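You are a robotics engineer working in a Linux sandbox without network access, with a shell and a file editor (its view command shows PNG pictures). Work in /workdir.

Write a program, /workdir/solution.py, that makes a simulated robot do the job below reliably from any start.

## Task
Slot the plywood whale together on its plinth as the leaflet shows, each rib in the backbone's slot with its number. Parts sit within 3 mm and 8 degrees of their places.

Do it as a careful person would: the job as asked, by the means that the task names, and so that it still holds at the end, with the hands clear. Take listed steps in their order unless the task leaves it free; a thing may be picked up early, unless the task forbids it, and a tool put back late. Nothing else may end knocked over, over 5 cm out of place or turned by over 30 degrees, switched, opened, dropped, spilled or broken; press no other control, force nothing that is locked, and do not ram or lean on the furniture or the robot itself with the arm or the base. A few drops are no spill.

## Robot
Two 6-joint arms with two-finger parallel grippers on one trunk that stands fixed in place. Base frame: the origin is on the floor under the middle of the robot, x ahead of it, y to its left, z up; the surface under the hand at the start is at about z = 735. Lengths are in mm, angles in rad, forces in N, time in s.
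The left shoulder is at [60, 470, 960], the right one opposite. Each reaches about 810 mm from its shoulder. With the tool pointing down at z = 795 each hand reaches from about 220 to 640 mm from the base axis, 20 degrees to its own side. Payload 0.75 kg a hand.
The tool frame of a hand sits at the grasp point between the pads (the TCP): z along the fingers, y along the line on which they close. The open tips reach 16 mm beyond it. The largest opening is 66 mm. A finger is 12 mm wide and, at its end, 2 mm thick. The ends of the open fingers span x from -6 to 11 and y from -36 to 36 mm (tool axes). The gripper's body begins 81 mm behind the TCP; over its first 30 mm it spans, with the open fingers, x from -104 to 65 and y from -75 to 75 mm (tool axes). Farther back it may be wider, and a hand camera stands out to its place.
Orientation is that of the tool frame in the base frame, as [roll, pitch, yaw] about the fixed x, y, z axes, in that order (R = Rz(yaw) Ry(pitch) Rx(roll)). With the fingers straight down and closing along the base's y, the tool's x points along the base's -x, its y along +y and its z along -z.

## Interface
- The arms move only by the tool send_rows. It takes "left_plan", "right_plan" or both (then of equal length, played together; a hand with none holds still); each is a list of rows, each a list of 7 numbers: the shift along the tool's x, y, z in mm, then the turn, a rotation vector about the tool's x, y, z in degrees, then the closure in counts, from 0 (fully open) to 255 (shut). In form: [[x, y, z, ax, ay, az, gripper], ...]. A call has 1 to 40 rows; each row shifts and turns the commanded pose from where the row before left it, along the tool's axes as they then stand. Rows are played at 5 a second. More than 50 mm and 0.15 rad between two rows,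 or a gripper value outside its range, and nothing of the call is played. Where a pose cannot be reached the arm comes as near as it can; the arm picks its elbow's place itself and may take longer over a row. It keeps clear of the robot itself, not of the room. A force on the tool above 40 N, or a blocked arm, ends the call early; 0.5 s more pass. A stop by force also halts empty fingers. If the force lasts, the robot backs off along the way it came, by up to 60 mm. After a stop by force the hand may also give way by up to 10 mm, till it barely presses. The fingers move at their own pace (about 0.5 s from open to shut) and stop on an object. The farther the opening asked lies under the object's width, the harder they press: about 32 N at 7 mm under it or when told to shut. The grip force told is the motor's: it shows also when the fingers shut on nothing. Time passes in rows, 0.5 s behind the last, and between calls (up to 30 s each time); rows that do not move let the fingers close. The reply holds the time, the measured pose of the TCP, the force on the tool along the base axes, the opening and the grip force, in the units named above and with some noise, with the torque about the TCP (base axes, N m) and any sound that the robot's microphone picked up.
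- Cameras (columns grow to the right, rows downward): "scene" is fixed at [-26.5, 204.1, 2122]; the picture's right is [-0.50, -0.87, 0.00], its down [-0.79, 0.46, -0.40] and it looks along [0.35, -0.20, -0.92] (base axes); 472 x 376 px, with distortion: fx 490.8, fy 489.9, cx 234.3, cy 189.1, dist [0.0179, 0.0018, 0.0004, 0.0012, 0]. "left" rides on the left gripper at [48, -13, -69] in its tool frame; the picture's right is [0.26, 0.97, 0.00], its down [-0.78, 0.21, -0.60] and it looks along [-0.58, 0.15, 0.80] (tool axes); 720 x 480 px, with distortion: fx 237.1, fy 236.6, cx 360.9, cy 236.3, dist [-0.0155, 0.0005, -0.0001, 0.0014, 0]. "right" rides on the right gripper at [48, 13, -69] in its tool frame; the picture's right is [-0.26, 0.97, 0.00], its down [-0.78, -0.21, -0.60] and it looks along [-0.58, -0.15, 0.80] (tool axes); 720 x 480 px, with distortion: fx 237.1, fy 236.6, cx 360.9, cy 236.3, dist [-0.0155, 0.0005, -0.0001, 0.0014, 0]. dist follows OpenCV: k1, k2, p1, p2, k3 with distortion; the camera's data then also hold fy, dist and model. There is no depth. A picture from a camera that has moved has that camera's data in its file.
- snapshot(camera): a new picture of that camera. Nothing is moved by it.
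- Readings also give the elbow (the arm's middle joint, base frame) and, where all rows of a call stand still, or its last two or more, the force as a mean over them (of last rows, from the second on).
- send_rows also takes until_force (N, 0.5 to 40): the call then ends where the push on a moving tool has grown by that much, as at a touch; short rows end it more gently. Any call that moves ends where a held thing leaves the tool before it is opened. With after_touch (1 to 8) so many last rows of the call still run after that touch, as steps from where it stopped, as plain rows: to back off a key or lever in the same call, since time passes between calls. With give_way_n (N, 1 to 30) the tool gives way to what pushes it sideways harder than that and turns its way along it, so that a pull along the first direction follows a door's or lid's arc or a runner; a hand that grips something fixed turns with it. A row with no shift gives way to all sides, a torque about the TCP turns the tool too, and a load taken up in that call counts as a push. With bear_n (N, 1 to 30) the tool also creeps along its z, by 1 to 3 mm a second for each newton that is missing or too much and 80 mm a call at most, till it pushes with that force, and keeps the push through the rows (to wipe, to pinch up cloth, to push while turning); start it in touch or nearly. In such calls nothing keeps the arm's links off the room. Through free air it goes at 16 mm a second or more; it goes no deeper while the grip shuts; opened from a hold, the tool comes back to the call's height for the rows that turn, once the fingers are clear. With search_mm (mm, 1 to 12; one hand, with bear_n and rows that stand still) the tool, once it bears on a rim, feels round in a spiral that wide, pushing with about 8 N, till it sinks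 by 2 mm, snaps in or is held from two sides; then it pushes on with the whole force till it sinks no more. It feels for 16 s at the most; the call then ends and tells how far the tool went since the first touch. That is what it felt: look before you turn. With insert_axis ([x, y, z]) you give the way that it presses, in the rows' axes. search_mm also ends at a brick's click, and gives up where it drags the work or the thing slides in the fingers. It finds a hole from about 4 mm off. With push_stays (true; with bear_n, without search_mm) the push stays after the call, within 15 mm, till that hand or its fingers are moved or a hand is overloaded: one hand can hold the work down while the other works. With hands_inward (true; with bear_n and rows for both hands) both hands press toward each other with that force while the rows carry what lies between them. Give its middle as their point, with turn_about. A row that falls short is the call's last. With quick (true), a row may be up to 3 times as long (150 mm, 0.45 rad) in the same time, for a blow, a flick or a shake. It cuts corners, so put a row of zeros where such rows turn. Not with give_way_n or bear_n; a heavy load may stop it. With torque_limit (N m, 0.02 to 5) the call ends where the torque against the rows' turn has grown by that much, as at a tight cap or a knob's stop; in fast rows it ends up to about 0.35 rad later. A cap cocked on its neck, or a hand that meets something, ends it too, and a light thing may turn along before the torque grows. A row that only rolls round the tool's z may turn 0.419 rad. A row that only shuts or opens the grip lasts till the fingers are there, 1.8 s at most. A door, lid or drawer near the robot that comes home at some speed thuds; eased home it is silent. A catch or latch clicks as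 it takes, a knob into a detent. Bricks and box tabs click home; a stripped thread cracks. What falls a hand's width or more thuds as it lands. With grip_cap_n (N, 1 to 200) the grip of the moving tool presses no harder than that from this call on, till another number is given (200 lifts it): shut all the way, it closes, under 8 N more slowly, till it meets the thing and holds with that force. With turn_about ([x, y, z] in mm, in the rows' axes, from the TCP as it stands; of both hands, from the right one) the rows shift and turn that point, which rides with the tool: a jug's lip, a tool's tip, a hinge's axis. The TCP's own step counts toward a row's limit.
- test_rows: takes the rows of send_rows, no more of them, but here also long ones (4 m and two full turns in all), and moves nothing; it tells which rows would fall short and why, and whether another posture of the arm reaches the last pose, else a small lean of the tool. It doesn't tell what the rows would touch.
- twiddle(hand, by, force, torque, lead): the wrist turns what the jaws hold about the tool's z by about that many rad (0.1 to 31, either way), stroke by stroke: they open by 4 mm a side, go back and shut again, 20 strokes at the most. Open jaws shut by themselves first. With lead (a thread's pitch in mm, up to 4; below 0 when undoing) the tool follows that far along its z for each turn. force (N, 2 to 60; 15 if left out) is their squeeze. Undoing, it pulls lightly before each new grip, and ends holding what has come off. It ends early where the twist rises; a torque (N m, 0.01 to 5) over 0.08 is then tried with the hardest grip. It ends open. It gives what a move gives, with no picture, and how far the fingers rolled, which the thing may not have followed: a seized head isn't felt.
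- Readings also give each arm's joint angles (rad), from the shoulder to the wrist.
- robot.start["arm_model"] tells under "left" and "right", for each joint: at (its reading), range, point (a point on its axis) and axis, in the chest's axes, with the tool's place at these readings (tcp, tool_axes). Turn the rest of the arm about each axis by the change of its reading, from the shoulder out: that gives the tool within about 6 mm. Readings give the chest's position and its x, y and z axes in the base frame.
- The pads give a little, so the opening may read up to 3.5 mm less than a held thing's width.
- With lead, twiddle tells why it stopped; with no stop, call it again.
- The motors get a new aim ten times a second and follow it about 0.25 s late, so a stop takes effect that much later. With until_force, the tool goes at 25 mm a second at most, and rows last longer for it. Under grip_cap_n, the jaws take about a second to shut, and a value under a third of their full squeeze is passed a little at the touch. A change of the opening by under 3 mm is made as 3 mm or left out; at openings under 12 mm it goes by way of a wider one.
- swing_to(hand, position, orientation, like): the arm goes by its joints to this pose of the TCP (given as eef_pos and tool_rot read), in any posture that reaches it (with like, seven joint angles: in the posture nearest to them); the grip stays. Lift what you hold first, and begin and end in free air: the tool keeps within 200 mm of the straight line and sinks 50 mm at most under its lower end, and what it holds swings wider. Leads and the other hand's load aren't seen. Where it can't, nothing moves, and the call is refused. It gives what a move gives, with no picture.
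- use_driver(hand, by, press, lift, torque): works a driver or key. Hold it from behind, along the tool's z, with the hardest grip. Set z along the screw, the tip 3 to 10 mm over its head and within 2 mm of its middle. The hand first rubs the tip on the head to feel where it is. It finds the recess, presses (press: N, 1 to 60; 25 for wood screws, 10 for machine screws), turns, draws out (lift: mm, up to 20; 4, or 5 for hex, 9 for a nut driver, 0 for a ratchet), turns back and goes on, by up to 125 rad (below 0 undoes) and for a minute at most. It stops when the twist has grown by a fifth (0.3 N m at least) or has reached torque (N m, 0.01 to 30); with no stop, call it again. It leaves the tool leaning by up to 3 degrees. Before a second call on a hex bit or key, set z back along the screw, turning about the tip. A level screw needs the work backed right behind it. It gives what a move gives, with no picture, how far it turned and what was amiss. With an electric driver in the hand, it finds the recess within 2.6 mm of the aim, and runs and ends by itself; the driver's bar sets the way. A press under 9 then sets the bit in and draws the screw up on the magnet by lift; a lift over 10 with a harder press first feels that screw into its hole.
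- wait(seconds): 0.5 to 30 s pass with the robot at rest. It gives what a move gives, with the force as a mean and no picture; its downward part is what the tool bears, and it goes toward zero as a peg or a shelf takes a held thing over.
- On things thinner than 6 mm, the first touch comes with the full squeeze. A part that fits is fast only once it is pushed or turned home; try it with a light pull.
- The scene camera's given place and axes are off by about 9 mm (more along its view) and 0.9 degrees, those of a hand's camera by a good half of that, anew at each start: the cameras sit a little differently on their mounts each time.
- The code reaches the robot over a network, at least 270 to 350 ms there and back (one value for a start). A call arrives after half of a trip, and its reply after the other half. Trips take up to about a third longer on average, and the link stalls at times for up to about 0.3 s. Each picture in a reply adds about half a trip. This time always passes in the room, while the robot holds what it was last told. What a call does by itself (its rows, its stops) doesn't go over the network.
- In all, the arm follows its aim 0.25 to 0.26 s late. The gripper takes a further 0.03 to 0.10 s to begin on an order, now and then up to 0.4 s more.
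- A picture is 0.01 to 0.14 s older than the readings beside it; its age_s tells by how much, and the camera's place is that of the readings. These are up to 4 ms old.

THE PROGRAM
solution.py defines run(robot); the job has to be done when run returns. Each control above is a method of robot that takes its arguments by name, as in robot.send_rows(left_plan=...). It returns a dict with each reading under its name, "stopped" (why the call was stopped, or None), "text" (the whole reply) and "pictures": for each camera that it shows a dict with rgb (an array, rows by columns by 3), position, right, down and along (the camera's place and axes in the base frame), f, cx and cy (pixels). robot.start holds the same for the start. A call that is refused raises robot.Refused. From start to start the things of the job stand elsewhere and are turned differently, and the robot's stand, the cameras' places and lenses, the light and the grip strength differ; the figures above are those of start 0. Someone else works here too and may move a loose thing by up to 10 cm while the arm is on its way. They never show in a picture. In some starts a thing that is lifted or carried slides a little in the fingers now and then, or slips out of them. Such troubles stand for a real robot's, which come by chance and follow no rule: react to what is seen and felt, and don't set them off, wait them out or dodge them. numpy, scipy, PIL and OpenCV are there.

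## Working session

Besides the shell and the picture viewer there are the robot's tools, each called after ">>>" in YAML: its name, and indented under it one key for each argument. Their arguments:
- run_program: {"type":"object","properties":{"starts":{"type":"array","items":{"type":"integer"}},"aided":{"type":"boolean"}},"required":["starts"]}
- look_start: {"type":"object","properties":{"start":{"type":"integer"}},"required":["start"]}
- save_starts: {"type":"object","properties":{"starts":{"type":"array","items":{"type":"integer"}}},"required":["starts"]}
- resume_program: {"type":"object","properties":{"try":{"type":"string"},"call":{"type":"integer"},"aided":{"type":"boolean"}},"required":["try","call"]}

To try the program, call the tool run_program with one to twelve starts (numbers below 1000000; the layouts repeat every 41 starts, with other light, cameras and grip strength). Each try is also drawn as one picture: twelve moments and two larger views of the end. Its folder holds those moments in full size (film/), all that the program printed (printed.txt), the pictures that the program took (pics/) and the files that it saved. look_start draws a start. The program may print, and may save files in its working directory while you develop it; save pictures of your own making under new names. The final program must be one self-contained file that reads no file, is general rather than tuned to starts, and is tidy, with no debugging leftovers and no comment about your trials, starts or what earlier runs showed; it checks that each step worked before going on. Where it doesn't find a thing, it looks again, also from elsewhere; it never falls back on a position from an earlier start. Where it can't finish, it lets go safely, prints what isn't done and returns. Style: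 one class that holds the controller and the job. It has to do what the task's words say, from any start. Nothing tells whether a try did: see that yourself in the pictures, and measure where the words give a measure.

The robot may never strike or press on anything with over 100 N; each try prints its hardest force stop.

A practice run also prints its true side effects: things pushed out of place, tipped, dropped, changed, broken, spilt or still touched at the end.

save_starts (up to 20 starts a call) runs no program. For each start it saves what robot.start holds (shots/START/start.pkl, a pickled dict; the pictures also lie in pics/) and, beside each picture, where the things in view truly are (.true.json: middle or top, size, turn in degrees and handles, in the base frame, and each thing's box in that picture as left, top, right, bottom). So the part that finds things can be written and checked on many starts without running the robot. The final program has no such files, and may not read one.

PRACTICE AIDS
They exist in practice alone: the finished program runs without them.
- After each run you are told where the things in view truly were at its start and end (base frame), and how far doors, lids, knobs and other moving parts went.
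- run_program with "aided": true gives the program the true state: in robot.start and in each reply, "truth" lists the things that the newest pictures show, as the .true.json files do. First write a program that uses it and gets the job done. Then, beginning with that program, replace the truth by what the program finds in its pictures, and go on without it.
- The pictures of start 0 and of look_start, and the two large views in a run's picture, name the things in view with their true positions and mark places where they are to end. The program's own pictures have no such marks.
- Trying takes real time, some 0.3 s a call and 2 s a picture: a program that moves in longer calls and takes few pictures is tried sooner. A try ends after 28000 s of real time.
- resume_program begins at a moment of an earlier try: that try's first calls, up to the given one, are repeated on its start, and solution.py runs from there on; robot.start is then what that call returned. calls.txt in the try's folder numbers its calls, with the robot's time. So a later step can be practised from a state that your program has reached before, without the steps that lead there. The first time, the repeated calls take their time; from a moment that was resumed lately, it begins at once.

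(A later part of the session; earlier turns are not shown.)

```bash
cd /workdir && cat src/b_model.py
```

```text
# ---------------------------------------------------------------- the kit, as measured (mm)

UNKNOWN, HIDDEN, BLACK, PLY, BURNT, BLUE, WHITE, CHERRY, GREY, SEA, TEAL, SKY, TABLE, INK = range(14)
PALETTE = np.array([(90, 90, 90), (12, 12, 12), (14, 13, 12), (175, 140, 90), (62, 40, 28), (52, 82, 120),
                    (175, 165, 152), (170, 115, 76), (116, 108, 100), (42, 68, 145), (32, 122, 112),
                    (88, 122, 168), (66, 60, 56), (30, 20, 14)], float)
TABLE_TOP = 735.0
UPRIGHT = turn("x", 90)


def plate(outline, face, rim=BURNT, marks=()):
    """A part cut from 6 mm sheet: it stands in the x-z plane, its foot at z = 0."""
    return slab(outline, -3, 3, face, rim, marks, UPRIGHT)


def block(x0, x1, y0, y1, z0, z1, material=HIDDEN):
    return slab(box(x0, x1, y0, y1), z0, z1, material, material)


def bounding_box(shape):
    return block(*np.c_[shape.points.min(0), shape.points.max(0)].ravel())


def mouth(x, y, length, width):
    return box(x - length / 2, x + length / 2, y - width / 2, y + width / 2), INK


def notch(x, edge, end):
    """The outline of a slot with a flared mouth, from left to right."""
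    throat = edge + np.sign(end - edge) * 4
    return [(x - 5.1, edge), (x - 3.15, throat), (x - 3.15, end), (x + 3.15, end), (x + 3.15, throat), (x + 5.1, edge)]


def tab(length, depth):
    return [(length / 2 - 1.5, 0), (length / 2, 2), (length / 2, depth)]


TAB_DEPTH = 14.0
RIB_SIZES = [(52, 67.2), (58, 74.4), (62, 80.2), (64, 83), (62, 81), (59.2, 77.2), (55, 72.7), (50, 67),
             (45.2, 60.5), (40, 54.1), (36, 48.5), (32, 42.9)]
RIB_SLOT_SHARE = 0.461
RIB_SLOTS = [(-148 + 24 * k, 32.4 if k > 8 else 34, 17.2 + 1.35 * max(k - 8, 0)) for k in range(12)]
LEG_SLOTS = {"front leg": -88, "hind leg": 32}


def rib_outline(number):
    width, height = RIB_SIZES[number - 1]
    angles = np.radians([-57, -43, -28, -14, *np.linspace(0, 90, 8)])
    rise = np.where(angles < 0, -0.545, 0.53) * abs(np.sin(angles)) ** 0.84
    side = np.c_[width / 2 * np.round(np.cos(angles), 9) ** 0.84, height * np.round(0.47 + rise, 3)].tolist()
    if number == 3:
        side[1:5] = [(26.4, 13.6), (36.2, 14.3), (69, 9), (61.5, 21.8), (31.2, 40.2)]
    return mirrored(notch(0, 0, RIB_SLOT_SHARE * height)[3:] + side)


WAVE = mirrored(tab(100, TAB_DEPTH) + [(70, TAB_DEPTH)] + [
    (70 - k * 70 / 12, (25.2, 26.1, 28, 31.2, 36)[min(k % 8, 8 - k % 8)]) for k in range(13)])
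NAME_PLATE = mirrored(tab(70, TAB_DEPTH) + [(48, TAB_DEPTH), (48, 30), (44, 34)])
LEG = mirrored(tab(44, TAB_DEPTH) + [(28, TAB_DEPTH), (28, 18), (15.1, 34.2), (13.2, 86)] + notch(0, 86, 72.3)[:2:-1])
SPOUT = mirrored(notch(0, 0, 14)[3:] + [(11.5, 0), (11.5, 22.6), (7.6, 34), (13, 43.3), (22.1, 39.8), (25.2, 48.2),
                                        (17.1, 57.2), (7.2, 54.4), (0, 64.2)])
FLUKE = mirrored([(0, -19.3), (8.9, -18.8), (22, -16.1), (41, -3.2), (53.9, 22), (32.1, 19.2), (13, 12.3), (0, 16.1)])
BACKBONE = ([(-155, 0), (-158, -8.2), (-170, -16.2), (-190, -18.2), (-212, -15.2), (-229, -5.3), (-236.3, 10),
             (-238.5, 29.3), (-230.5, 48.9), (-214.7, 60)] + notch(-188.1, 62, 48)
            + [(-170, 62), (-161, 52), (-157, 36)] + [point for slot in RIB_SLOTS for point in notch(*slot)]
            + [(140, 32), (164.8, 40.2), (176, 52.1), (182.8, 52.1), (182.8, 63.5), (184.6, 66), (195.4, 66),
               (197.2, 63.5), (197.2, 52.1), (204.2, 52.1), (197.6, 39.2), (177.8, 24.7), (149, 14.5), (45, 0)]
            + notch(32, 0, 7.8)[::-1] + notch(-88, 0, 7.8)[::-1])
EYE = [(-184.6 + 4 * np.cos(a), 26 + 4 * np.sin(a)) for a in np.arange(12) * np.pi / 6]

OUTLINES = {"name plate": NAME_PLATE, "teal wave": WAVE, "blue wave": WAVE, "front leg": LEG, "hind leg": LEG,
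            "backbone": BACKBONE, **{f"rib {k}": rib_outline(k) for k in range(1, 13)}, "fluke": FLUKE, "spout": SPOUT}
LOOKS = {"name plate": (BLACK, BLACK), "teal wave": (TEAL, TEAL), "blue wave": (SEA, SEA), "front leg": (PLY,),
         "hind leg": (PLY,), "backbone": (PLY, BURNT, [(EYE, INK)]), "spout": (WHITE,),
         "fluke": (SKY, BURNT, [mouth(0, 0, 7.8, 15.8)]),
         **{f"rib {k + 1}": ((PLY, BLUE, WHITE)[k % 3],) for k in range(12)}}
RACKS = {"left rack": {"blue wave": (0, -135), "rib 1": (46, -81), "spout": (-46, -81), "rib 2": (46, -27),
                       "rib 6": (-46, -27), "rib 3": (0, 27), "rib 4": (46, 81), "rib 5": (-46, 81),
                       "front leg": (0, 135)},
         "right rack": {"name plate": (0, -135), "teal wave": (0, -81), "rib 10": (46, -27), "rib 12": (-46, -27),
                        "rib 11": (46, 27), "rib 9": (-46, 27), "rib 7": (46, 81), "rib 8": (-46, 81),
                        "hind leg": (0, 135)}}
RACK_DEPTH = 12.5
BRACKET = mirrored([(21.9, 5.5), (21.9, 19.2), (12.2, 35.3)])


def face_points(name, spacing):
    """A grid on both faces of a part."""
    outline = np.array(OUTLINES[name], "f4")
    grid = product(*[np.arange(low, high, spacing) for low, high in zip(outline.min(0), outline.max(0))])
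    return np.array([(x, y, z) for x, z in grid if cv2.pointPolygonTest(outline, (x, z), False) >= 0 for y in (-3, 3)])


def rack_mouth(name, x, y):
    points = edge_points(SHAPES[name], 0.5)
    return mouth(x, y, 2 * points[points[:, 2] < RACK_DEPTH, 0].max() + 0.5, 6.5)


SHAPES = {name: plate(outline, *LOOKS[name]) for name, outline in OUTLINES.items()}
SHAPES.update({rack: slab(box(-92, 92, -158, 158, 8), 0, 16.3, GREY, GREY,
                          [rack_mouth(name, x, y) for name, (x, y) in slots.items()])
               for rack, slots in RACKS.items()})
SHAPES["plinth"] = slab(box(-165, 165, -63, 63, 14), 0, 20, CHERRY, BURNT,
                        [mouth(-78, 46.9, 102.5, 8.55), mouth(78, 46.9, 102.5, 8.55), mouth(60, -50, 72.5, 8.6),
                         *[mouth(x, 0, 8.6, 46.5) for x in LEG_SLOTS.values()]])
SHAPES["rest"] = joined(slab(box(-158.2, 42.2, -24.2, 24.2, 5.4), 0, 5.5, PLY, BURNT),
                        *[slab(BRACKET, -5.9, 5.9, PLY, BURNT, (), move(x) @ turn("z", 90) @ UPRIGHT) for x in (-124, 8)])
SHAPES["block"] = block(-12, 12, -10, 10, 0, 17.6)
SHAPES["leaflet"] = slab(box(-280, 280, 0, 304), -100, 0, HIDDEN, HIDDEN, (), turn("x", 60))
SHAPES["trunk"] = block(-200, 175, -600, 600, -300, -108)
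CONVEX = ("plinth", "left rack", "right rack", "leaflet", "trunk")
EDGE_POINTS = {name: edge_points(shape, 8 if name in CONVEX else 3) for name, shape in SHAPES.items()}
SKIN_POINTS = {**EDGE_POINTS, **{name: np.vstack([EDGE_POINTS[name], face_points(name, 4)]) for name in OUTLINES}}

# Where each part waits, and how deep it sits there.
STORES = {name: (rack, move(x, y, 4), RACK_DEPTH) for rack, slots in RACKS.items() for name, (x, y) in slots.items()}
STORES["backbone"] = ("rest", move(z=21.5), 14)
STORES["fluke"] = ("block", move(z=20.6) @ turn("x", -90), 0)

# Where each part belongs, in the leaflet's order, and how far above that it meets the mouths of its slots.
ACROSS = turn("z", 90)
SEATS = {"name plate": ("plinth", move(60, -50, 8), (12,)),
         "teal wave": ("plinth", move(78, 46.9, 8), (12,)),
         "blue wave": ("plinth", move(-78, 46.9, 8), (12,)),
         **{leg: ("plinth", move(x, 0, 8) @ ACROSS, (12,)) for leg, x in LEG_SLOTS.items()},
         "backbone": ("plinth", move(z=71.8), (22, 8)),
         **{f"rib {k + 1}": ("backbone", move(x, 0, end - RIB_SLOT_SHARE * size[1]) @ ACROSS,
                             (edge - end + RIB_SLOT_SHARE * size[1], edge - end))
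            for k, ((x, edge, end), size) in enumerate(zip(RIB_SLOTS, RIB_SIZES))},
         "fluke": ("backbone", move(190, 0, 55.1) @ turn("z", -90) @ turn("x", -90), (14,)),
         "spout": ("backbone", move(-188.1, 0, 32) @ ACROSS, (30, 15))}


# ---------------------------------------------------------------- the hand, in the tool's frame

def finger(side, material):
    tip = [(-2.46, 0.05, 16.5), (7.46, 0, 16), (7.46, 1.8, 16), (-2.46, 1.8, 16.5)]
    root = [(-23.1, 5.75, -40), (18.35, 6.2, -40), (18.35, 26.95, -40), (-23.1, 26.95, -40)]
    return loft(*[(np.array(ring) * (1, side, 1))[::side] for ring in (root, tip)], material, material)


def knuckle(side):
    front = [(-20, 3, -22), (16, 3, -22), (16, 27, -22), (-20, 27, -22)]
    back = [(-32, 2, -72), (31, 2, -72), (31, 62, -72), (-32, 62, -72)]
    return loft(*[(np.array(ring) * (1, side, 1))[::side] for ring in (back, front)], HIDDEN, HIDDEN)


JAWS = {(side, shown): (finger(side, BLACK if shown else HIDDEN), knuckle(side))
        for side in (1, -1) for shown in (False, True)}
PALM = [block(-32, 32, -75, 75, -120, -72), block(-106, -30, -28, 28, -158, -88),
        block(30, 66, -26, 26, -100, -58), block(-36, 36, -36, 36, -235, -120)]
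PAD = move(2.5, 0, 8)


def jaws(opening, shown=False):
    return [(shape, move(y=side * opening / 2)) for side in (1, -1) for shape in JAWS[side, shown]]


def hand_solids(opening):
    return jaws(opening) + [(shape, np.eye(4)) for shape in PALM]


@lru_cache(maxsize=64)
def hand_points(opening):
    return np.vstack([apply(place, edge_points(shape, 8)) for shape, place in hand_solids(opening)])


# ---------------------------------------------------------------- ways to hold a part

def face_anchors(name):
    """Points of a part that the fingers may aim at, each with a cost."""
    if name == "backbone":
        return [((x, 8), ((x + 64) / 25) ** 2) for x in (-64, -40, -88, -16, -112, -136)]
    if "wave" in name:
        return [((x, 22), abs(x) / 50) for x in (0, -47, 47, -60, 60)]
    if name == "name plate":
        return [((x, 20), abs(x) / 50) for x in (0, -30, 30)]
    if name == "fluke":
        return [((x, 4), 1) for x in (-30, 30)]
    height = max(z for _, z in OUTLINES[name])
    return [((0, share * height), cost) for share, cost in ((0.6, 0), (0.4, 0.3))]


def face_grasps(name):
    """Pad poses in a part's frame with a finger on each face, leaning in the part's plane."""
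    outline = np.array(OUTLINES[name], "f4")
    hull = cv2.convexHull(outline) if "leg" in name or "rib" in name and name != "rib 3" else outline
    for anchor, cost in face_anchors(name):
        for lean in (0, -15, 15, -30, 30, -45, 45, -60, 60, -75, 75, -105, 105):
            back = np.array([np.sin(np.radians(lean)), np.cos(np.radians(lean))])
            edge = max(far for far in range(-20, 80) if cv2.pointPolygonTest(hull, tuple(anchor + far * back), False) >= 0)
            for depth, more in ((9, 0), (5.5, 1.5), (2, 4)):
                x, z = anchor + (edge - depth) * back
                yield move(x, 0, z) @ turn("y", lean) @ DOWN, 6.0, 22.0, cost + more + (lean / 35) ** 2


def edge_grasps(name):
    """Pad poses in a part's frame with a finger on each of two opposite edges, tilted out of its plane."""
    if name == "fluke":
        for tilt in (0, -20, 20, -40, 40):
            for cant in (0, 13, 26):
                sin, cos = np.sin(np.radians(cant)), np.cos(np.radians(cant))
                pad = move(z=-1.6) @ turn("x", -90 - cant) @ turn("y", tilt) @ move(z=abs(17.7 * sin - 3 * cos) - 5.5)
                yield pad, 35.4 * cos + 6 * sin, 12.0, (tilt / 35) ** 2 + cant / 6
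        return
    if name == "backbone":
        for x in (-52, -76, -28, -100, -4, -124):
            for tilt in (-25, 25, -36, 36, -45, 45, -54, 54, -63, 63):
                pad = move(x, 0, 25) @ turn("x", tilt) @ move(z=6.7) @ ACROSS @ DOWN
                yield pad, 41.7, 3.0, 3 + ((x + 64) / 25) ** 2 + (tilt / 45) ** 2
        return
    if "leg" in name:
        holds = [(0, 76, 27.1, 14, 1.5)]
    elif "rib" in name and name != "rib 3":
        width, height = RIB_SIZES[int(name[4:]) - 1]
        holds = [(0, 0.47 * height + up, width - abs(up) / 10, min(12, 66 - width), 3 + abs(up) / 8) for up in (2, 12, -10)]
    else:
        holds = []
    for x, z, width, slack, cost in holds:
        for tilt in (0, -12, 12, -24, 24, -36, 36, -50, 50, -70, 70):
            yield move(x, 0, z) @ turn("x", tilt) @ ACROSS @ DOWN, width, slack, cost + (tilt / 35) ** 2


def grasps_of(name):
    """Each way to hold a part: the tool's pose in its frame, the width held and the room to open beyond that."""
    for pad, width, slack, cost in [*face_grasps(name), *edge_grasps(name)]:
        for flip in (0, 180):
            tool = pad @ turn("z", flip) @ inv(PAD)
            if min(gap(shape, apply(inv(tool @ place), EDGE_POINTS[name])) for shape, place in hand_solids(width + 2)) > -0.3:
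                yield Record(tool=tool, width=width, slack=slack, cost=cost)


GRASPS = {name: list(grasps_of(name)) for name in OUTLINES}
```

```bash
cd /workdir && cat src/c_vision.py
```

```text
# ---------------------------------------------------------------- pictures

NEAR = 12.0


def make_view(picture):
    """A picture with its lens; `pose` is the camera's pose as the robot gives it."""
    axes = np.array([picture["right"], picture["down"], picture["along"]], float).T
    rgb = np.asarray(picture["rgb"], "f4")
    return Record(rgb=rgb, size=np.array(rgb.shape[1::-1]),
                  pose=pose(picture["position"], Rotation.from_matrix(axes).as_matrix()),
                  focal=np.array([picture["f"], picture.get("fy", picture["f"])]),
                  centre=np.array([picture["cx"], picture["cy"]]),
                  dist=np.array(picture.get("dist", np.zeros(5)), float))


def project(view, points):
    """Undistorted pixels of points in the camera's frame."""
    return points[..., :2] / np.maximum(points[..., 2:], 1e-3) * view.focal + view.centre


def colours_at(view, pixels):
    """The picture's colours at a 2-D array of undistorted pixels."""
    x, y = np.moveaxis(np.clip((pixels - view.centre) / view.focal, -3, 3), -1, 0)
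    k1, k2, p1, p2 = view.dist[:4]
    r2 = x * x + y * y
    radial = 1 + k1 * r2 + k2 * r2 * r2
    u = (x * radial + 2 * p1 * x * y + p2 * (r2 + 2 * x * x)) * view.focal[0] + view.centre[0]
    v = (y * radial + p1 * (r2 + 2 * y * y) + 2 * p2 * x * y) * view.focal[1] + view.centre[1]
    return cv2.remap(view.rgb, u.astype("f4"), v.astype("f4"), cv2.INTER_LINEAR,
                     borderMode=cv2.BORDER_REPLICATE)


def clip_near(polygon):
    out = []
    for a, b in zip(polygon, np.roll(polygon, -1, 0)):
        if a[2] >= NEAR:
            out.append(a)
        if (a[2] >= NEAR) != (b[2] >= NEAR):
            out.append(a + (b - a) * (NEAR - a[2]) / (b[2] - a[2]))
    return np.array(out)


def render(view, bodies):
    """Which face of which body each pixel shows; bodies are (mesh, pose in the camera's frame)."""
    width, height = view.size
    face_at = np.zeros((height, width), np.int32)
    nearness = np.zeros((height, width), "f4")
    columns, rows = np.arange(width, dtype="f4"), np.arange(height, dtype="f4")[:, None]
    planes, materials, shades, starts = [np.zeros((1, 3))], [[UNKNOWN]], [[1.0]], []
    count = 1
    for shape, place in bodies:
        points = apply(place, shape.points)
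        normals = shape.normals @ place[:3, :3].T
        offsets = np.einsum("ij,ij->i", normals, points[shape.first])
        plane = normals / np.minimum(offsets, -1e-6)[:, None]
        plane[:, :2] /= view.focal
        plane[:, 2] -= plane[:, :2] @ view.centre
        pixels = project(view, points)
        ahead = points[:, 2] >= NEAR
        outside = (pixels.max(0) < 0).any() or (pixels.min(0) > view.size).any()
        for k in np.flatnonzero(offsets < -1e-3) if ahead.any() and not outside else ():
            face = shape.faces[k]
            if not ahead[face].any():
                continue
            outline = pixels[face] if ahead[face].all() else project(view, clip_near(points[face]))
            x0, y0 = np.maximum(outline.min(0), 0).astype(int)
            x1, y1 = np.minimum(outline.max(0) + 2, view.size).astype(int)
            if x1 <= x0 or y1 <= y0:
                continue
            mask = np.zeros((y1 - y0, x1 - x0), np.uint8)
            cv2.fillPoly(mask, [np.round((outline - (x0, y0)) * 16).astype(np.int32)], 1, shift=4)
            a, b, c = plane[k].astype("f4")
            near = np.minimum(a * columns[x0:x1] + b * rows[y0:y1] + c,
                              1 / max(points[face, 2].min(), NEAR) * 1.001)
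            front = (mask > 0) & (near > nearness[y0:y1, x0:x1])
            nearness[y0:y1, x0:x1][front] = near[front]
            face_at[y0:y1, x0:x1][front] = count + k
        starts.append(count)
        count += len(plane)
        planes.append(plane)
        materials.append(shape.materials)
        shades.append(0.45 + 0.55 * np.maximum(normals @ view.pose[2, :3], 0))
    return Record(face_at=face_at, planes=np.vstack(planes), starts=starts,
                  materials=np.concatenate(materials), shades=np.concatenate(shades))


def edge_samples(view, bodies, wanted, spacing):
    """Points on the visible edges of the wanted bodies, with the materials on either side."""
    drawn = render(view, bodies)
    found = []
    for index in wanted:
        shape, place = bodies[index]
        points = apply(place, shape.points)
        a, b = points[shape.edges[:, 0]], points[shape.edges[:, 1]]
        depth = np.maximum(np.minimum(a[:, 2], b[:, 2]), 50)
        counts = np.clip(np.round(np.linalg.norm(b - a, axis=1) * view.focal[0] / depth / spacing), 1, 90)
        counts = counts.astype(int)
        edge = np.repeat(np.arange(len(a)), counts)
        share = (np.arange(len(edge)) - np.repeat(np.cumsum(counts) - counts, counts) + 0.5) / counts[edge]
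        along = (b - a)[edge]
        spot = a[edge] + along * share[:, None]
        pixel = project(view, spot)
        tangent = project(view, spot + 1e-3 * along) - pixel
        length = np.linalg.norm(tangent, axis=1) + 1e-12
        normal = tangent[:, ::-1] * (1, -1) / length[:, None]
        keep = (spot[:, 2] > NEAR) & (pixel > 7).all(1) & (pixel < view.size - 8).all(1) & (length > 2e-3)
        keep &= (length * 1e3 / counts[edge] > 0.4 * spacing) | (np.arange(len(edge)) % 2 == 0)
        edge, spot, pixel, normal = edge[keep], spot[keep], pixel[keep], normal[keep]
        beside = np.round(pixel[:, None] + normal[:, None] * np.array([-2.8, -1.6, 1.6, 2.8])[:, None]).astype(int)
        faces = drawn.face_at[beside[..., 1], beside[..., 0]]
        material = drawn.materials[faces]
        own = shape.edge_faces[edge] + drawn.starts[index]
        keep = (faces[:, 1:3, None] == own[:, None]).any((1, 2))
        near = np.einsum("nkj,nj->nk", drawn.planes[faces[:, 1:3]], np.c_[pixel, np.ones(len(pixel))])
        keep &= (near * spot[:, 2:] < 1.004).all(1)
        keep &= (material[:, 0] == material[:, 1]) & (material[:, 2] == material[:, 3])
        keep &= (material[:, 1] != material[:, 2]) & (material != HIDDEN).all(1)
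        found.append((spot[keep], pixel[keep], normal[keep], material[keep, 1:3],
                      drawn.shades[faces[keep, 1:3]], np.full(keep.sum(), index)))
    spot, pixel, normal, sides, shades, body = [np.concatenate(column) for column in zip(*found)]
    first, second = np.moveaxis(PALETTE[sides] * shades[..., None], 1, 0)
    size = np.linalg.norm(second - first, axis=1) + 1e-6
    sure = np.clip(size / (0.3 * np.linalg.norm(first + second, axis=1)) - 0.3, 0, 1) * (sides != UNKNOWN).all(1)
    return Record(spot=spot, pixel=pixel, normal=normal, sides=sides, shades=shades, body=body,
                  step=(second - first) / size[:, None], sure=sure)


def tint(colour):
    """Hue of a colour, drawn toward grey where it is too dark to tell."""
    logs = np.log(colour + 14.0)
    return np.stack([logs[..., 0] - logs[..., 1], logs[..., 2] - logs[..., 1]], -1)


def likeness(colour, material, light):
    """How well colours fit a material (0 to 1), whatever the shade that it lies in."""
    expected = PALETTE[material]
    ratio = (colour.sum(-1) + 6) / (expected.sum(-1) + 6)
    shade = np.clip(ratio, 0.3 * light, 1.7)
    miss = ((tint(colour) - tint(expected * shade[..., None])) ** 2).sum(-1) / 0.2 ** 2
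    miss = miss + (np.log(ratio / shade) / 0.3) ** 2
    return np.where(material == UNKNOWN, 0.6, np.exp(-0.5 * miss))


def edge_candidates(view, samples, reach, keep=4):
    """The best few colour steps on each sample's normal: their offsets (px) and scores."""
    steps = np.arange(-reach - 3, reach + 4)
    line = samples.pixel[:, None] + samples.normal[:, None] * steps[:, None]
    across = samples.normal[:, None, ::-1] * (1, -1)
    profile = sum(colours_at(view, line + across * k) for k in (-1, 0, 1)) / 3
    before, after = profile[:, :-4], profile[:, 4:]
    slope = profile[:, 3:-1] - profile[:, 1:-3]
    size = np.linalg.norm(slope, axis=-1)
    agree = np.einsum("ntc,nc->nt", slope, samples.step) / (size + 1e-6)
    sure = samples.sure[:, None]
    agree = (1 - sure) * (0.8 + 0.2 * agree) + sure * np.clip(0.35 + 0.9 * agree, 0, 1)
    contrast = size / (7 + 0.08 * np.linalg.norm(before + after, axis=-1) / 2)
    score = contrast ** 2 / (1 + contrast ** 2) * agree
    for side, colour in enumerate((before, after)):
        score *= 0.2 + 0.8 * likeness(colour, samples.sides[:, side, None], samples.shades[:, side, None])
    low, mid, high = size[:, :-2], size[:, 1:-1], size[:, 2:]
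    score = np.where((mid >= low) & (mid > high), score[:, 1:-1], 0)
    offset = steps[3:-3] + 0.5 * (high - low) / np.maximum(2 * mid - low - high, 1e-6)
    best = np.argsort(-score, 1)[:, :keep]
    score = np.take_along_axis(score, best, 1)
    return np.where(score > 0, np.take_along_axis(offset, best, 1), 0), score


def sensitivity(view, samples, frame):
    """How far each sample moves along its normal (px) under a twist of the given frame."""
    gain = samples.normal * view.focal / samples.spot[:, 2:]
    pull = np.c_[gain, -(gain * samples.spot[:, :2]).sum(1) / samples.spot[:, 2]] @ frame[:3, :3]
    return np.c_[pull, np.cross(apply(inv(frame), samples.spot), pull)]


SAMPLE_WEIGHT = 0.25


def settle(jacobian, offset, score, start, widths):
    """Robust least squares on the candidates, with a unit prior on every parameter."""
    now = start.copy()
    for width in widths:
        miss = offset - (jacobian @ (now - start))[:, None]
        weight = score * np.exp(-0.5 * (miss / width) ** 2)
        weight /= weight.sum(1, keepdims=True) + 0.12
        weight *= SAMPLE_WEIGHT / width ** 2
        info = (jacobian.T * weight.sum(1)) @ jacobian + np.eye(len(now))
        now = now + np.linalg.solve(info, jacobian.T @ (weight * miss).sum(1) - now)
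    return now, info


def support(offset, score, shift, width):
    return (score * np.exp(-0.5 * ((offset - shift[:, None]) / width) ** 2)).max(1)


def best_start(jacobian, offset, score, start, reach):
    """Tries many draws from the prior and settles the most promising of them."""
    draws = np.random.default_rng(0).normal(size=(200 * reach, len(start))) - start
    draws[0] = 0
    grid = np.arange(-reach - 1, reach + 2)
    table = (score[:, None] * np.exp(-0.5 * ((offset[:, None] - grid[:, None]) / (1.5 + reach / 16)) ** 2)).max(2)
    table[:, [0, -1]] = 0
    some = np.arange(0, len(score), max(1, len(score) // 300))
    cells = np.clip(np.round(draws @ jacobian[some].T).astype(int) + reach + 1, 0, len(grid) - 1)
    results = []
    for k in [0, *np.argsort(-table[some, cells].sum(1))[:9]]:
        shifted = offset - (jacobian @ draws[k])[:, None]
        now, _ = settle(jacobian, shifted, score, start + draws[k], np.geomspace(3 + reach / 10, 1, 10))
        merit = support(offset, score, jacobian @ (now - start), 1.2).sum() - now @ now
        results.append((merit, now))
    return max(results, key=lambda result: result[0])[1]


def refine(view, bodies, wanted, slopes, state, reach):
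    """One round of laying the wanted bodies' edges on the picture's, looking at most `reach` px aside.

    slopes[k] tells how body k twists with each of the unknowns, which now stand at `state`.
    """
    samples = edge_samples(view, bodies, wanted, 4 if reach < 8 else 6)
    samples.state, samples.info, samples.hit, samples.reach = state, np.eye(len(state)), np.zeros(0, bool), 3
    if not len(samples.spot):
        return samples
    jacobian = np.zeros((len(samples.spot), len(state)))
    for k in wanted:
        jacobian[samples.body == k] = sensitivity(view, samples, bodies[k][1])[samples.body == k] @ slopes[k]
    reach = samples.reach = int(min(reach, 5 + 3.5 * np.percentile(np.linalg.norm(jacobian, axis=1), 90)))
    offset, score = edge_candidates(view, samples, reach, 4 + reach // 12)
    if reach >= 8:
        samples.state = best_start(jacobian, offset, score, state, reach)
    else:
        widths = (2.5, 2, 1.5, 1.2, 1, 1, 0.8, 0.8) if reach > 3 else (1.2, 1, 0.8, 0.7, 0.6, 0.6)
        samples.state, samples.info = settle(jacobian, offset, score, state, widths)
    samples.shift = jacobian @ (samples.state - state)
    samples.hit = support(offset, score, samples.shift, 1.0) > 0.12
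    return samples


def flattened(view, plane, half, cell):
    """The picture as it lies on a plane (given in the camera's frame), and where the plane is in it."""
    x, y = np.meshgrid(*[np.arange(-n, n + 1) * cell for n in half])
    points = apply(plane, np.dstack([x, y, 0 * x]))
    pixels = project(view, points)
    return colours_at(view, pixels), (points[..., 2] > NEAR) & (pixels > 0).all(2) & (pixels < view.size - 1).all(2)


def template(eye, bodies, plane, half, cell):
    """How bodies on the table would look from the eye, flattened on a plane (all in the base frame)."""
    along = plane[:3, 3] - eye
    distance = np.linalg.norm(along)
    aim = pose(eye, Rotation.align_vectors([along], [(0, 0, 1)])[0].as_matrix())
    size = int(2.6 * np.hypot(*half))
    view = Record(size=np.array([size, size]), focal=np.full(2, distance / cell), centre=np.full(2, size / 2),
                  dist=np.zeros(5), pose=aim)
    drawn = render(view, [(shape, inv(aim) @ place) for shape, place in bodies])
    colours = PALETTE[np.where(drawn.materials == UNKNOWN, TABLE, drawn.materials)]
    view.rgb = cv2.GaussianBlur(colours[drawn.face_at].astype("f4"), (0, 0), 0.9)
    return flattened(view, inv(aim) @ plane, half, cell)[0]


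def vivid(picture):
    """A picture in which hue counts for more than brightness."""
    roots = np.sqrt(picture)
    return 4 * roots - 3 * roots.mean(2, keepdims=True)


def best_match(view, eye, bodies, middle, span, angles, cell):
    """Slides and turns the bodies over the table about `middle`; gives the best likeness and move."""
    points = np.vstack([apply(inv(middle) @ place, shape.points) for shape, place in bodies])
    half = ((abs(points[:, :2]).max(0) + 12) / cell).astype(int)
    model = vivid(template(eye[:3, 3], bodies, middle, half, cell))
    slide = int(span / cell)
    best = (-1.0, np.eye(4))
    for angle in angles:
        plane = middle @ turn("z", angle)
        picture, inside = flattened(view, inv(eye) @ plane, half + slide, cell)
        picture[~inside] = PALETTE[TABLE]
        scores = cv2.matchTemplate(vivid(picture) + grain(picture.shape), model, cv2.TM_CCOEFF_NORMED)
        _, score, _, at = cv2.minMaxLoc(scores)
        if score > best[0]:
            best = (score, plane @ move(*(np.array(at) - slide) * cell) @ inv(middle))
    return best


def grain(shape):
    """A little noise, so that a blank stretch of table is like nothing."""
    return np.random.default_rng(0).normal(0, 0.35, shape).astype("f4")
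```

```bash
cd /workdir && cat src/d_core.py
```

```text
# ---------------------------------------------------------------- the controller and the job

HANDS = ("left", "right")
SIDE = {"left": 1, "right": -1}
OTHER = {"left": "right", "right": "left"}
GRIP_COUNTS = ((0, 8.0, 18.9, 34.9, 49.9, 65.9), (255, 225, 180, 120, 60, 0))
UP = np.array([0.0, 0.0, 1.0])
HAND_OVER_COST = 8.0

# What stands on the table: about where (seen from the plinth), how far from there (mm) and how much turned (degrees).
STATIONS = {"plinth": (None, 220, 25), "rest": ((20, 135), 100, 20), "block": ((70, -140), 150, 40),
            "left rack": ((-370, 50), 170, 40), "right rack": ((380, 50), 170, 40)}


class Trouble(Exception):
    """A step did not work out."""


class Lost(Trouble):
    """A thing is not where it was last seen."""


class WhaleBuilder:
    """Keeps one estimate of where the hands, the cameras and all the things truly are, and builds by it.

    Each of them is a node with a place in its parent's frame. All their errors share one
    covariance, and every picture narrows it.
    """

    def __init__(self, robot):
        self.robot = robot
        self.nodes, self.arms, self.covariance = {}, {}, np.zeros((0, 0))
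        start = robot.start
        chest = pose(start["chest position"], np.transpose(start["chest axes"]))
        for hand in HANDS:
            reading = self.reading_in(start, hand)
            arm = self.arms[hand] = arm_geometry(start["arm_model"][hand], chest)
            arm.command, arm.reading, arm.grip, arm.grasp = reading, reading, 0, None
            arm.habits, arm.doubt = np.r_[np.zeros(6), FRICTION], np.diag(np.r_[np.full(6, 0.015), FRICTION / 6] ** 2)
            self.add_node(hand, None, reading, ARM_ERRORS)
            self.add_node(hand + " camera", hand, inv(reading) @ make_view(start["pictures"][hand]).pose,
                          spread((4, 4, 6), 0.5))
        self.add_node("scene camera", None, make_view(start["pictures"]["scene"]).pose, spread((9, 9, 15), 0.9))
        self.add_node("trunk", None, chest, np.zeros(6))
        self.take_readings(start)

    # ------------------------------------------------------------ where things are

    def add_node(self, name, parent, place, sigma):
        first = len(self.covariance)
        self.covariance = block_diag(self.covariance, np.diag(sigma ** 2))
        self.nodes[name] = Record(parent=parent, place=place, basis=np.eye(6),
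                                  errors=np.zeros(len(sigma)), span=slice(first, first + len(sigma)))

    def where(self, name):
        node = self.nodes[name]
        return self.where(node.parent) @ node.place if node.parent else node.place

    def slopes(self, name):
        """How a node twists, in the base frame, with each of the errors."""
        node = self.nodes[name]
        slopes = self.slopes(node.parent) if node.parent else np.zeros((6, len(self.covariance)))
        slopes[:, node.span] += adjoint(self.where(name)) @ node.basis
        return slopes

    def family(self, name):
        """A node and all that rides on it."""
        return [name] + [member for child, node in self.nodes.items() if node.parent == name
                         for member in self.family(child)]

    def correct(self, errors):
        for node in self.nodes.values():
            node.errors = node.errors + errors[node.span]
            node.place = node.place @ twist(node.basis @ errors[node.span])
        for hand, arm in self.arms.items():
            self.nodes[hand].place = self.tool_for(hand, arm.reading)

    def loosen(self, name, sigma, about=np.eye(4)):
        """Allows that a node has twisted by about sigma, about a frame given in its own."""
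        first, root = self.nodes[name].span.start, adjoint(about) * sigma
        self.covariance[first:first + 6, first:first + 6] += root @ root.T

    def attach(self, name, parent, place, sigma, about=np.eye(4)):
        node = self.nodes[name]
        node.parent, node.place = parent, place
        self.covariance[node.span] = self.covariance[:, node.span] = 0
        self.loosen(name, sigma, about)

    def remember(self):
        return self.covariance.copy(), {name: Record(**vars(node)) for name, node in self.nodes.items()}

    def recall(self, memory):
        self.covariance = memory[0].copy()
        self.nodes = {name: Record(**vars(node)) for name, node in memory[1].items()}

    @staticmethod
    def reading_in(reply, hand):
        return pose(reply[hand + "_eef_pos"], Rotation.from_euler("xyz", reply[hand + "_tool_rot"]).as_matrix())

    def take_readings(self, reply):
        for hand, arm in self.arms.items():
            reading, node = self.reading_in(reply, hand), self.nodes[hand]
            self.loosen(hand, spread(0.5, 0.2) * np.sqrt(min(apart(arm.reading, reading) / 150, 1)))
            arm.reading, arm.opening = reading, reply[hand + "_opening"]
            node.place, node.basis = true_tool(arm, reading, node.errors)

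    def tool_for(self, hand, reading):
        return true_tool(self.arms[hand], reading, self.nodes[hand].errors)[0]

    def reading_for(self, hand, tool):
        """What the arm reads when its tool is truly at this pose."""
        reading = tool
        for _ in range(3):
            reading = reading @ inv(self.tool_for(hand, reading)) @ tool
        return reading

    # ------------------------------------------------------------ looking

    def picture(self, camera):
        view = make_view(self.robot.snapshot(camera=camera)["pictures"][camera])
        view.eye = camera + " camera"
        return view

    def bodies(self, view, wanted):
        """All that may show in a view, as (name of its node, mesh, pose)."""
        bodies = [(name, SHAPES[name], self.where(name)) for name in self.nodes if name in SHAPES and name != "leaflet"]
        for hand, arm in self.arms.items():
            own = view.eye in self.family(hand)
            solids = jaws(arm.opening, hand in wanted) if own else hand_solids(arm.opening)
            bodies += [(hand, shape, self.where(hand) @ place) for shape, place in solids]
        return bodies

    def register(self, view, wanted):
        """Corrects the estimate by the edges of the wanted things; tells how many of each one's were met."""
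        def relative(name, place):
            return adjoint(inv(place)) @ (self.slopes(name) - self.slopes(view.eye))

        scale = np.array([1, 1, 1, 60, 60, 60])[:, None]
        seen = np.vstack([scale * relative(name, self.where(name)) for name in wanted])
        variances, directions = np.linalg.eigh(seen @ self.covariance @ seen.T)
        free = variances > 0.02 ** 2
        gain = self.covariance @ seen.T @ directions[:, free] / np.sqrt(variances[free])
        state, reach = np.zeros(free.sum()), 60
        while True:
            bodies, eye = self.bodies(view, wanted), inv(self.where(view.eye))
            chosen = [k for k, body in enumerate(bodies) if body[0] in wanted]
            samples = refine(view, [(shape, eye @ place) for _, shape, place in bodies], chosen,
                             {k: relative(bodies[k][0], bodies[k][2]) @ gain for k in chosen}, state, reach)
            self.correct(gain @ (samples.state - state))
            if samples.reach <= 3:
                break
            state, reach = samples.state, 12 if samples.reach > 20 else 6 if samples.reach > 7 else 3
        self.covariance -= gain @ (np.eye(len(state)) - np.linalg.inv(samples.info)) @ gain.T
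        samples.names = np.array([body[0] for body in bodies])[samples.body]
        return samples

    def search(self, view, name, span, angles):
        """Finds a thing on the table within span of its estimate, by how it looks from above."""
        eye, start, score = self.where(view.eye), self.where(name), 0
        bodies = [(SHAPES[member], self.where(member)) for member in self.family(name)]
        points = np.vstack([apply(inv(level(start, 0)) @ place, shape.points) for shape, place in bodies])
        middle = level(start, 0) @ move(*(points[:, :2].min(0) + points[:, :2].max(0)) / 2, np.median(points[:, 2]))
        cell = max(1.5, np.linalg.norm(middle[:3, 3] - eye[:3, 3]) / view.focal[0])
        shift = np.eye(4)
        for span, angles in ((span, angles), (15, np.arange(-6, 6.1, 1.5))):
            score, step = best_match(view, eye, [(shape, shift @ place) for shape, place in bodies],
                                     shift @ middle, span, angles, cell)
            shift = step @ shift
        return score, shift @ start

    def observe(self, name, eye, place, sigma):
        """Takes in that a thing looks to lie at this place on the table from this camera."""
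        rows = [0, 1, 5]
        for _ in range(2):
            now = self.where(name)
            seen = (adjoint(inv(now)) @ (self.slopes(name) - self.slopes(eye)))[rows]
            gain = self.covariance @ seen.T @ np.linalg.inv(seen @ self.covariance @ seen.T + np.diag(sigma[rows] ** 2))
            relative = inv(self.where(eye)) @ place
            self.correct(gain @ untwist(inv(now) @ place)[rows])
            place = self.where(eye) @ relative
        self.covariance -= gain @ seen @ self.covariance

    # ------------------------------------------------------------ moving

    def play(self, hand, commands, opening=None, pace=30.0, still=2, free=False):
        """Sends the commanded pose through these poses, by at most `pace` mm a row."""
        arm, poses = self.arms[hand], []
        if opening is not None:
            arm.grip = int(round(np.interp(opening, *GRIP_COUNTS)))
        last, start = arm.command, arm.reading
        for goal in commands:
            step = untwist(inv(last) @ goal)
            count = int(np.ceil(max(np.linalg.norm(step[:3]) / pace, np.linalg.norm(step[3:]) / min(0.13, pace / 100))))
            poses += [between(last, goal, (k + 1) / count) for k in range(count)]
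            last = goal
        poses += [last] * still
        for first in range(0, len(poses), 40):
            rows = []
            for goal in poses[first:first + 40]:
                step = untwist(inv(arm.command) @ goal)
                shift, degrees = step[:3].round(1), np.degrees(step[3:]).round(2)
                rows.append([*shift.tolist(), *degrees.tolist(), arm.grip])
                arm.command = arm.command @ twist(np.r_[shift, np.radians(degrees)])
            reply = self.robot.send_rows(**{hand + "_plan": rows})
            self.take_readings(reply)
            if reply["stopped"] or "out of reach" in reply["text"]:
                arm.command = arm.reading
                raise Trouble(f"the {hand} arm stopped short")
        if free:
            learn_habits(arm, [joints_for(arm, step) for step in (start, *poses)], joints_for(arm, arm.reading))

    def steer(self, hand, focus, goal, way, free=True):
        """Takes a frame that rides on the tool to a goal near by, exactly across `way` and fairly so along it.

        The command is the one that does best over the likely cases of the soft joints.
        """
        arm, along = self.arms[hand], goal[:3, :3].T @ way
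        now, wanted = joints_for(arm, arm.reading), joints_for(arm, self.reading_for(hand, goal @ inv(focus)))
        weights = block_diag(np.eye(3) - 0.55 * np.outer(along, along), np.eye(3) * 45)
        levers, cases = weights @ adjoint(inv(focus)) @ joint_axes(arm, now), joint_cases(arm, wanted)

        def misses(push):
            return ((come_to_rest(cases, now, [now + push - arm.habits[:6]]) - wanted) @ levers.T).ravel()

        full = wanted - now + np.sign(wanted - now) * arm.habits[6:]
        fits = [least_squares(misses, full * used, x_scale=FRICTION, ftol=1e-3, diff_step=None, method="lm")
                for used in (np.ones(6), (0, 1, 0, 1, 1, 1), (0, 1, 1, 1, 1, 1), (1, 1, 0, 1, 1, 1), (0, 0, 0, 1, 1, 1))]
        push = min(fits, key=lambda fit: fit.cost).x
        self.play(hand, [tool_at(arm, now + push - arm.habits[:6])], pace=15, free=free)

    def advance(self, hand, focus, goal, way, stride=4.0, free=True):
        """Takes a frame that rides on the tool along `way` to its goal, stride by stride; tells whether it got there."""
        def left():
            return (goal[:3, 3] - (self.where(hand) @ focus)[:3, 3]) @ way

        count = int(np.ceil(max(left(), 0.1) / stride))
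        for back in np.linspace(left(), 0, count + 1)[1:]:
            self.steer(hand, focus, move(*(-min(back, left()) * way)) @ goal, way, free)
            if left() - back > 4 + stride / 2:
                return False
        return True

    def enter(self, hand, focus, goal, beyond=0.0, free=True):
        """Lowers a frame that rides on the tool through its goal by the shoulder alone, so that no other joint jerks.

        First it is trimmed till the shoulder's arc leads there.
        """
        arm = self.arms[hand]
        arc = adjoint(inv(focus)) @ joint_axes(arm, joints_for(arm, arm.reading))[:, 1]
        arc /= -goal[2, :3] @ arc[:3]
        for trial in range(8):
            now = self.where(hand) @ focus
            start = goal @ twist(arc * (goal[2, 3] - now[2, 3]))
            if np.linalg.norm((start - now)[:2, 3]) < 0.55 + trial / 12:
                break
            self.steer(hand, focus, start, UP, free)
        self.steer(hand, focus, goal @ twist(arc * beyond), UP, False)
        return trial

    def relax(self, hand):
        """Takes back what the arm presses with."""
        arm = self.arms[hand]
        self.play(hand, [tool_at(arm, joints_for(arm, arm.reading) - arm.habits[:6])], pace=10)

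    def back_off(self, hand, way, careful, farther=0.0):
        """Draws the hand out along `way`, in small strides for the first stretch."""
        start = self.where(hand)
        self.advance(hand, PAD, move(*(careful * way)) @ start @ PAD, way, 5, False)
        if farther:
            self.steer(hand, PAD, raised(self.arms[hand], move(*((careful + farther) * way)) @ start, 0) @ PAD, way)

    def margin(self, hand, tool):
        return reach_margin(self.arms[hand], self.reading_for(hand, tool))

    def obstacles(self, hand, ignore=()):
        """What a hand may run into: points all over the things, and the big convex things."""
        names = [name for name in self.nodes if name in SHAPES and name not in [*ignore, *self.family(hand)]]
        points = [apply(self.where(name), SKIN_POINTS[name]) for name in names]
        other = OTHER[hand]
        if other not in ignore:
            points.append(apply(self.where(other), hand_points(self.arms[other].opening)))
        return np.vstack(points), [(SHAPES[name], self.where(name)) for name in names if name in CONVEX]

    def load(self, hand):
        """The hand's solids, and boxes round what it holds."""
        return hand_solids(self.arms[hand].opening) + [(bounding_box(SHAPES[name]), self.nodes[name].place)
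                                                       for name in self.family(hand) if name in SHAPES]

    @staticmethod
    def clearance(solids, tool, obstacles):
        """How far solids that ride on the tool stay from the table and the obstacles."""
        points, convex = obstacles
        points = apply(inv(tool), points)
        own = np.vstack([apply(place, shape.points) for shape, place in solids])
        points = points[((points > own.min(0) - 40) & (points < own.max(0) + 40)).all(1)]
        corners = apply(tool, own)
        return min(40, corners[:, 2].min() - TABLE_TOP,
                   *[gap(shape, apply(inv(place), points)) for shape, place in solids],
                   *[gap(shape, apply(inv(place), corners)) for shape, place in convex])

    def travel(self, hand, tool, opening=None):
        """Goes to a pose in free air: up, over with all joints turning evenly, and down."""
        arm, solids, obstacles = self.arms[hand], self.load(hand), self.obstacles(hand)
        ends = arm.command, self.reading_for(hand, tool)
        routes = []
        for height in (0, 30, 60, 100, 150, 220):
            top = min(end[2, 3] for end in ends) + height
            start, goal = [raised(arm, end, max(top - end[2, 3], 0)) for end in ends]
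            first, last = joints_for(arm, start), joints_for(arm, goal)
            path = [between(ends[0], start, 0.5),
                    *[tool_at(arm, joints) for joints in np.linspace(first, last, int(abs(last - first).max() / 0.08) + 6)],
                    between(goal, ends[1], 0.5), ends[1]]
            room = min(self.clearance(solids, self.tool_for(hand, step), obstacles)
                       + max(0, 25 - min(apart(step, end) for end in ends) / 2) for step in path)
            routes.append((room, path))
            if room > 30:
                break
        room, path = max(routes, key=lambda route: route[0])
        if room < 15:
            raise Trouble(f"the {hand} hand finds no free way")
        self.play(hand, path, opening, 40, free=True)

    def calibrate_fingers(self, hand):
        """Finds how the camera sits by the fingers' outline against the room."""
        self.travel(hand, facing((450, SIDE[hand] * 400, 1130), 0, pitch=50))
        for opening in (66, 19):
            self.play(hand, [], opening, still=4)
            self.register(self.picture(hand), [hand])
```

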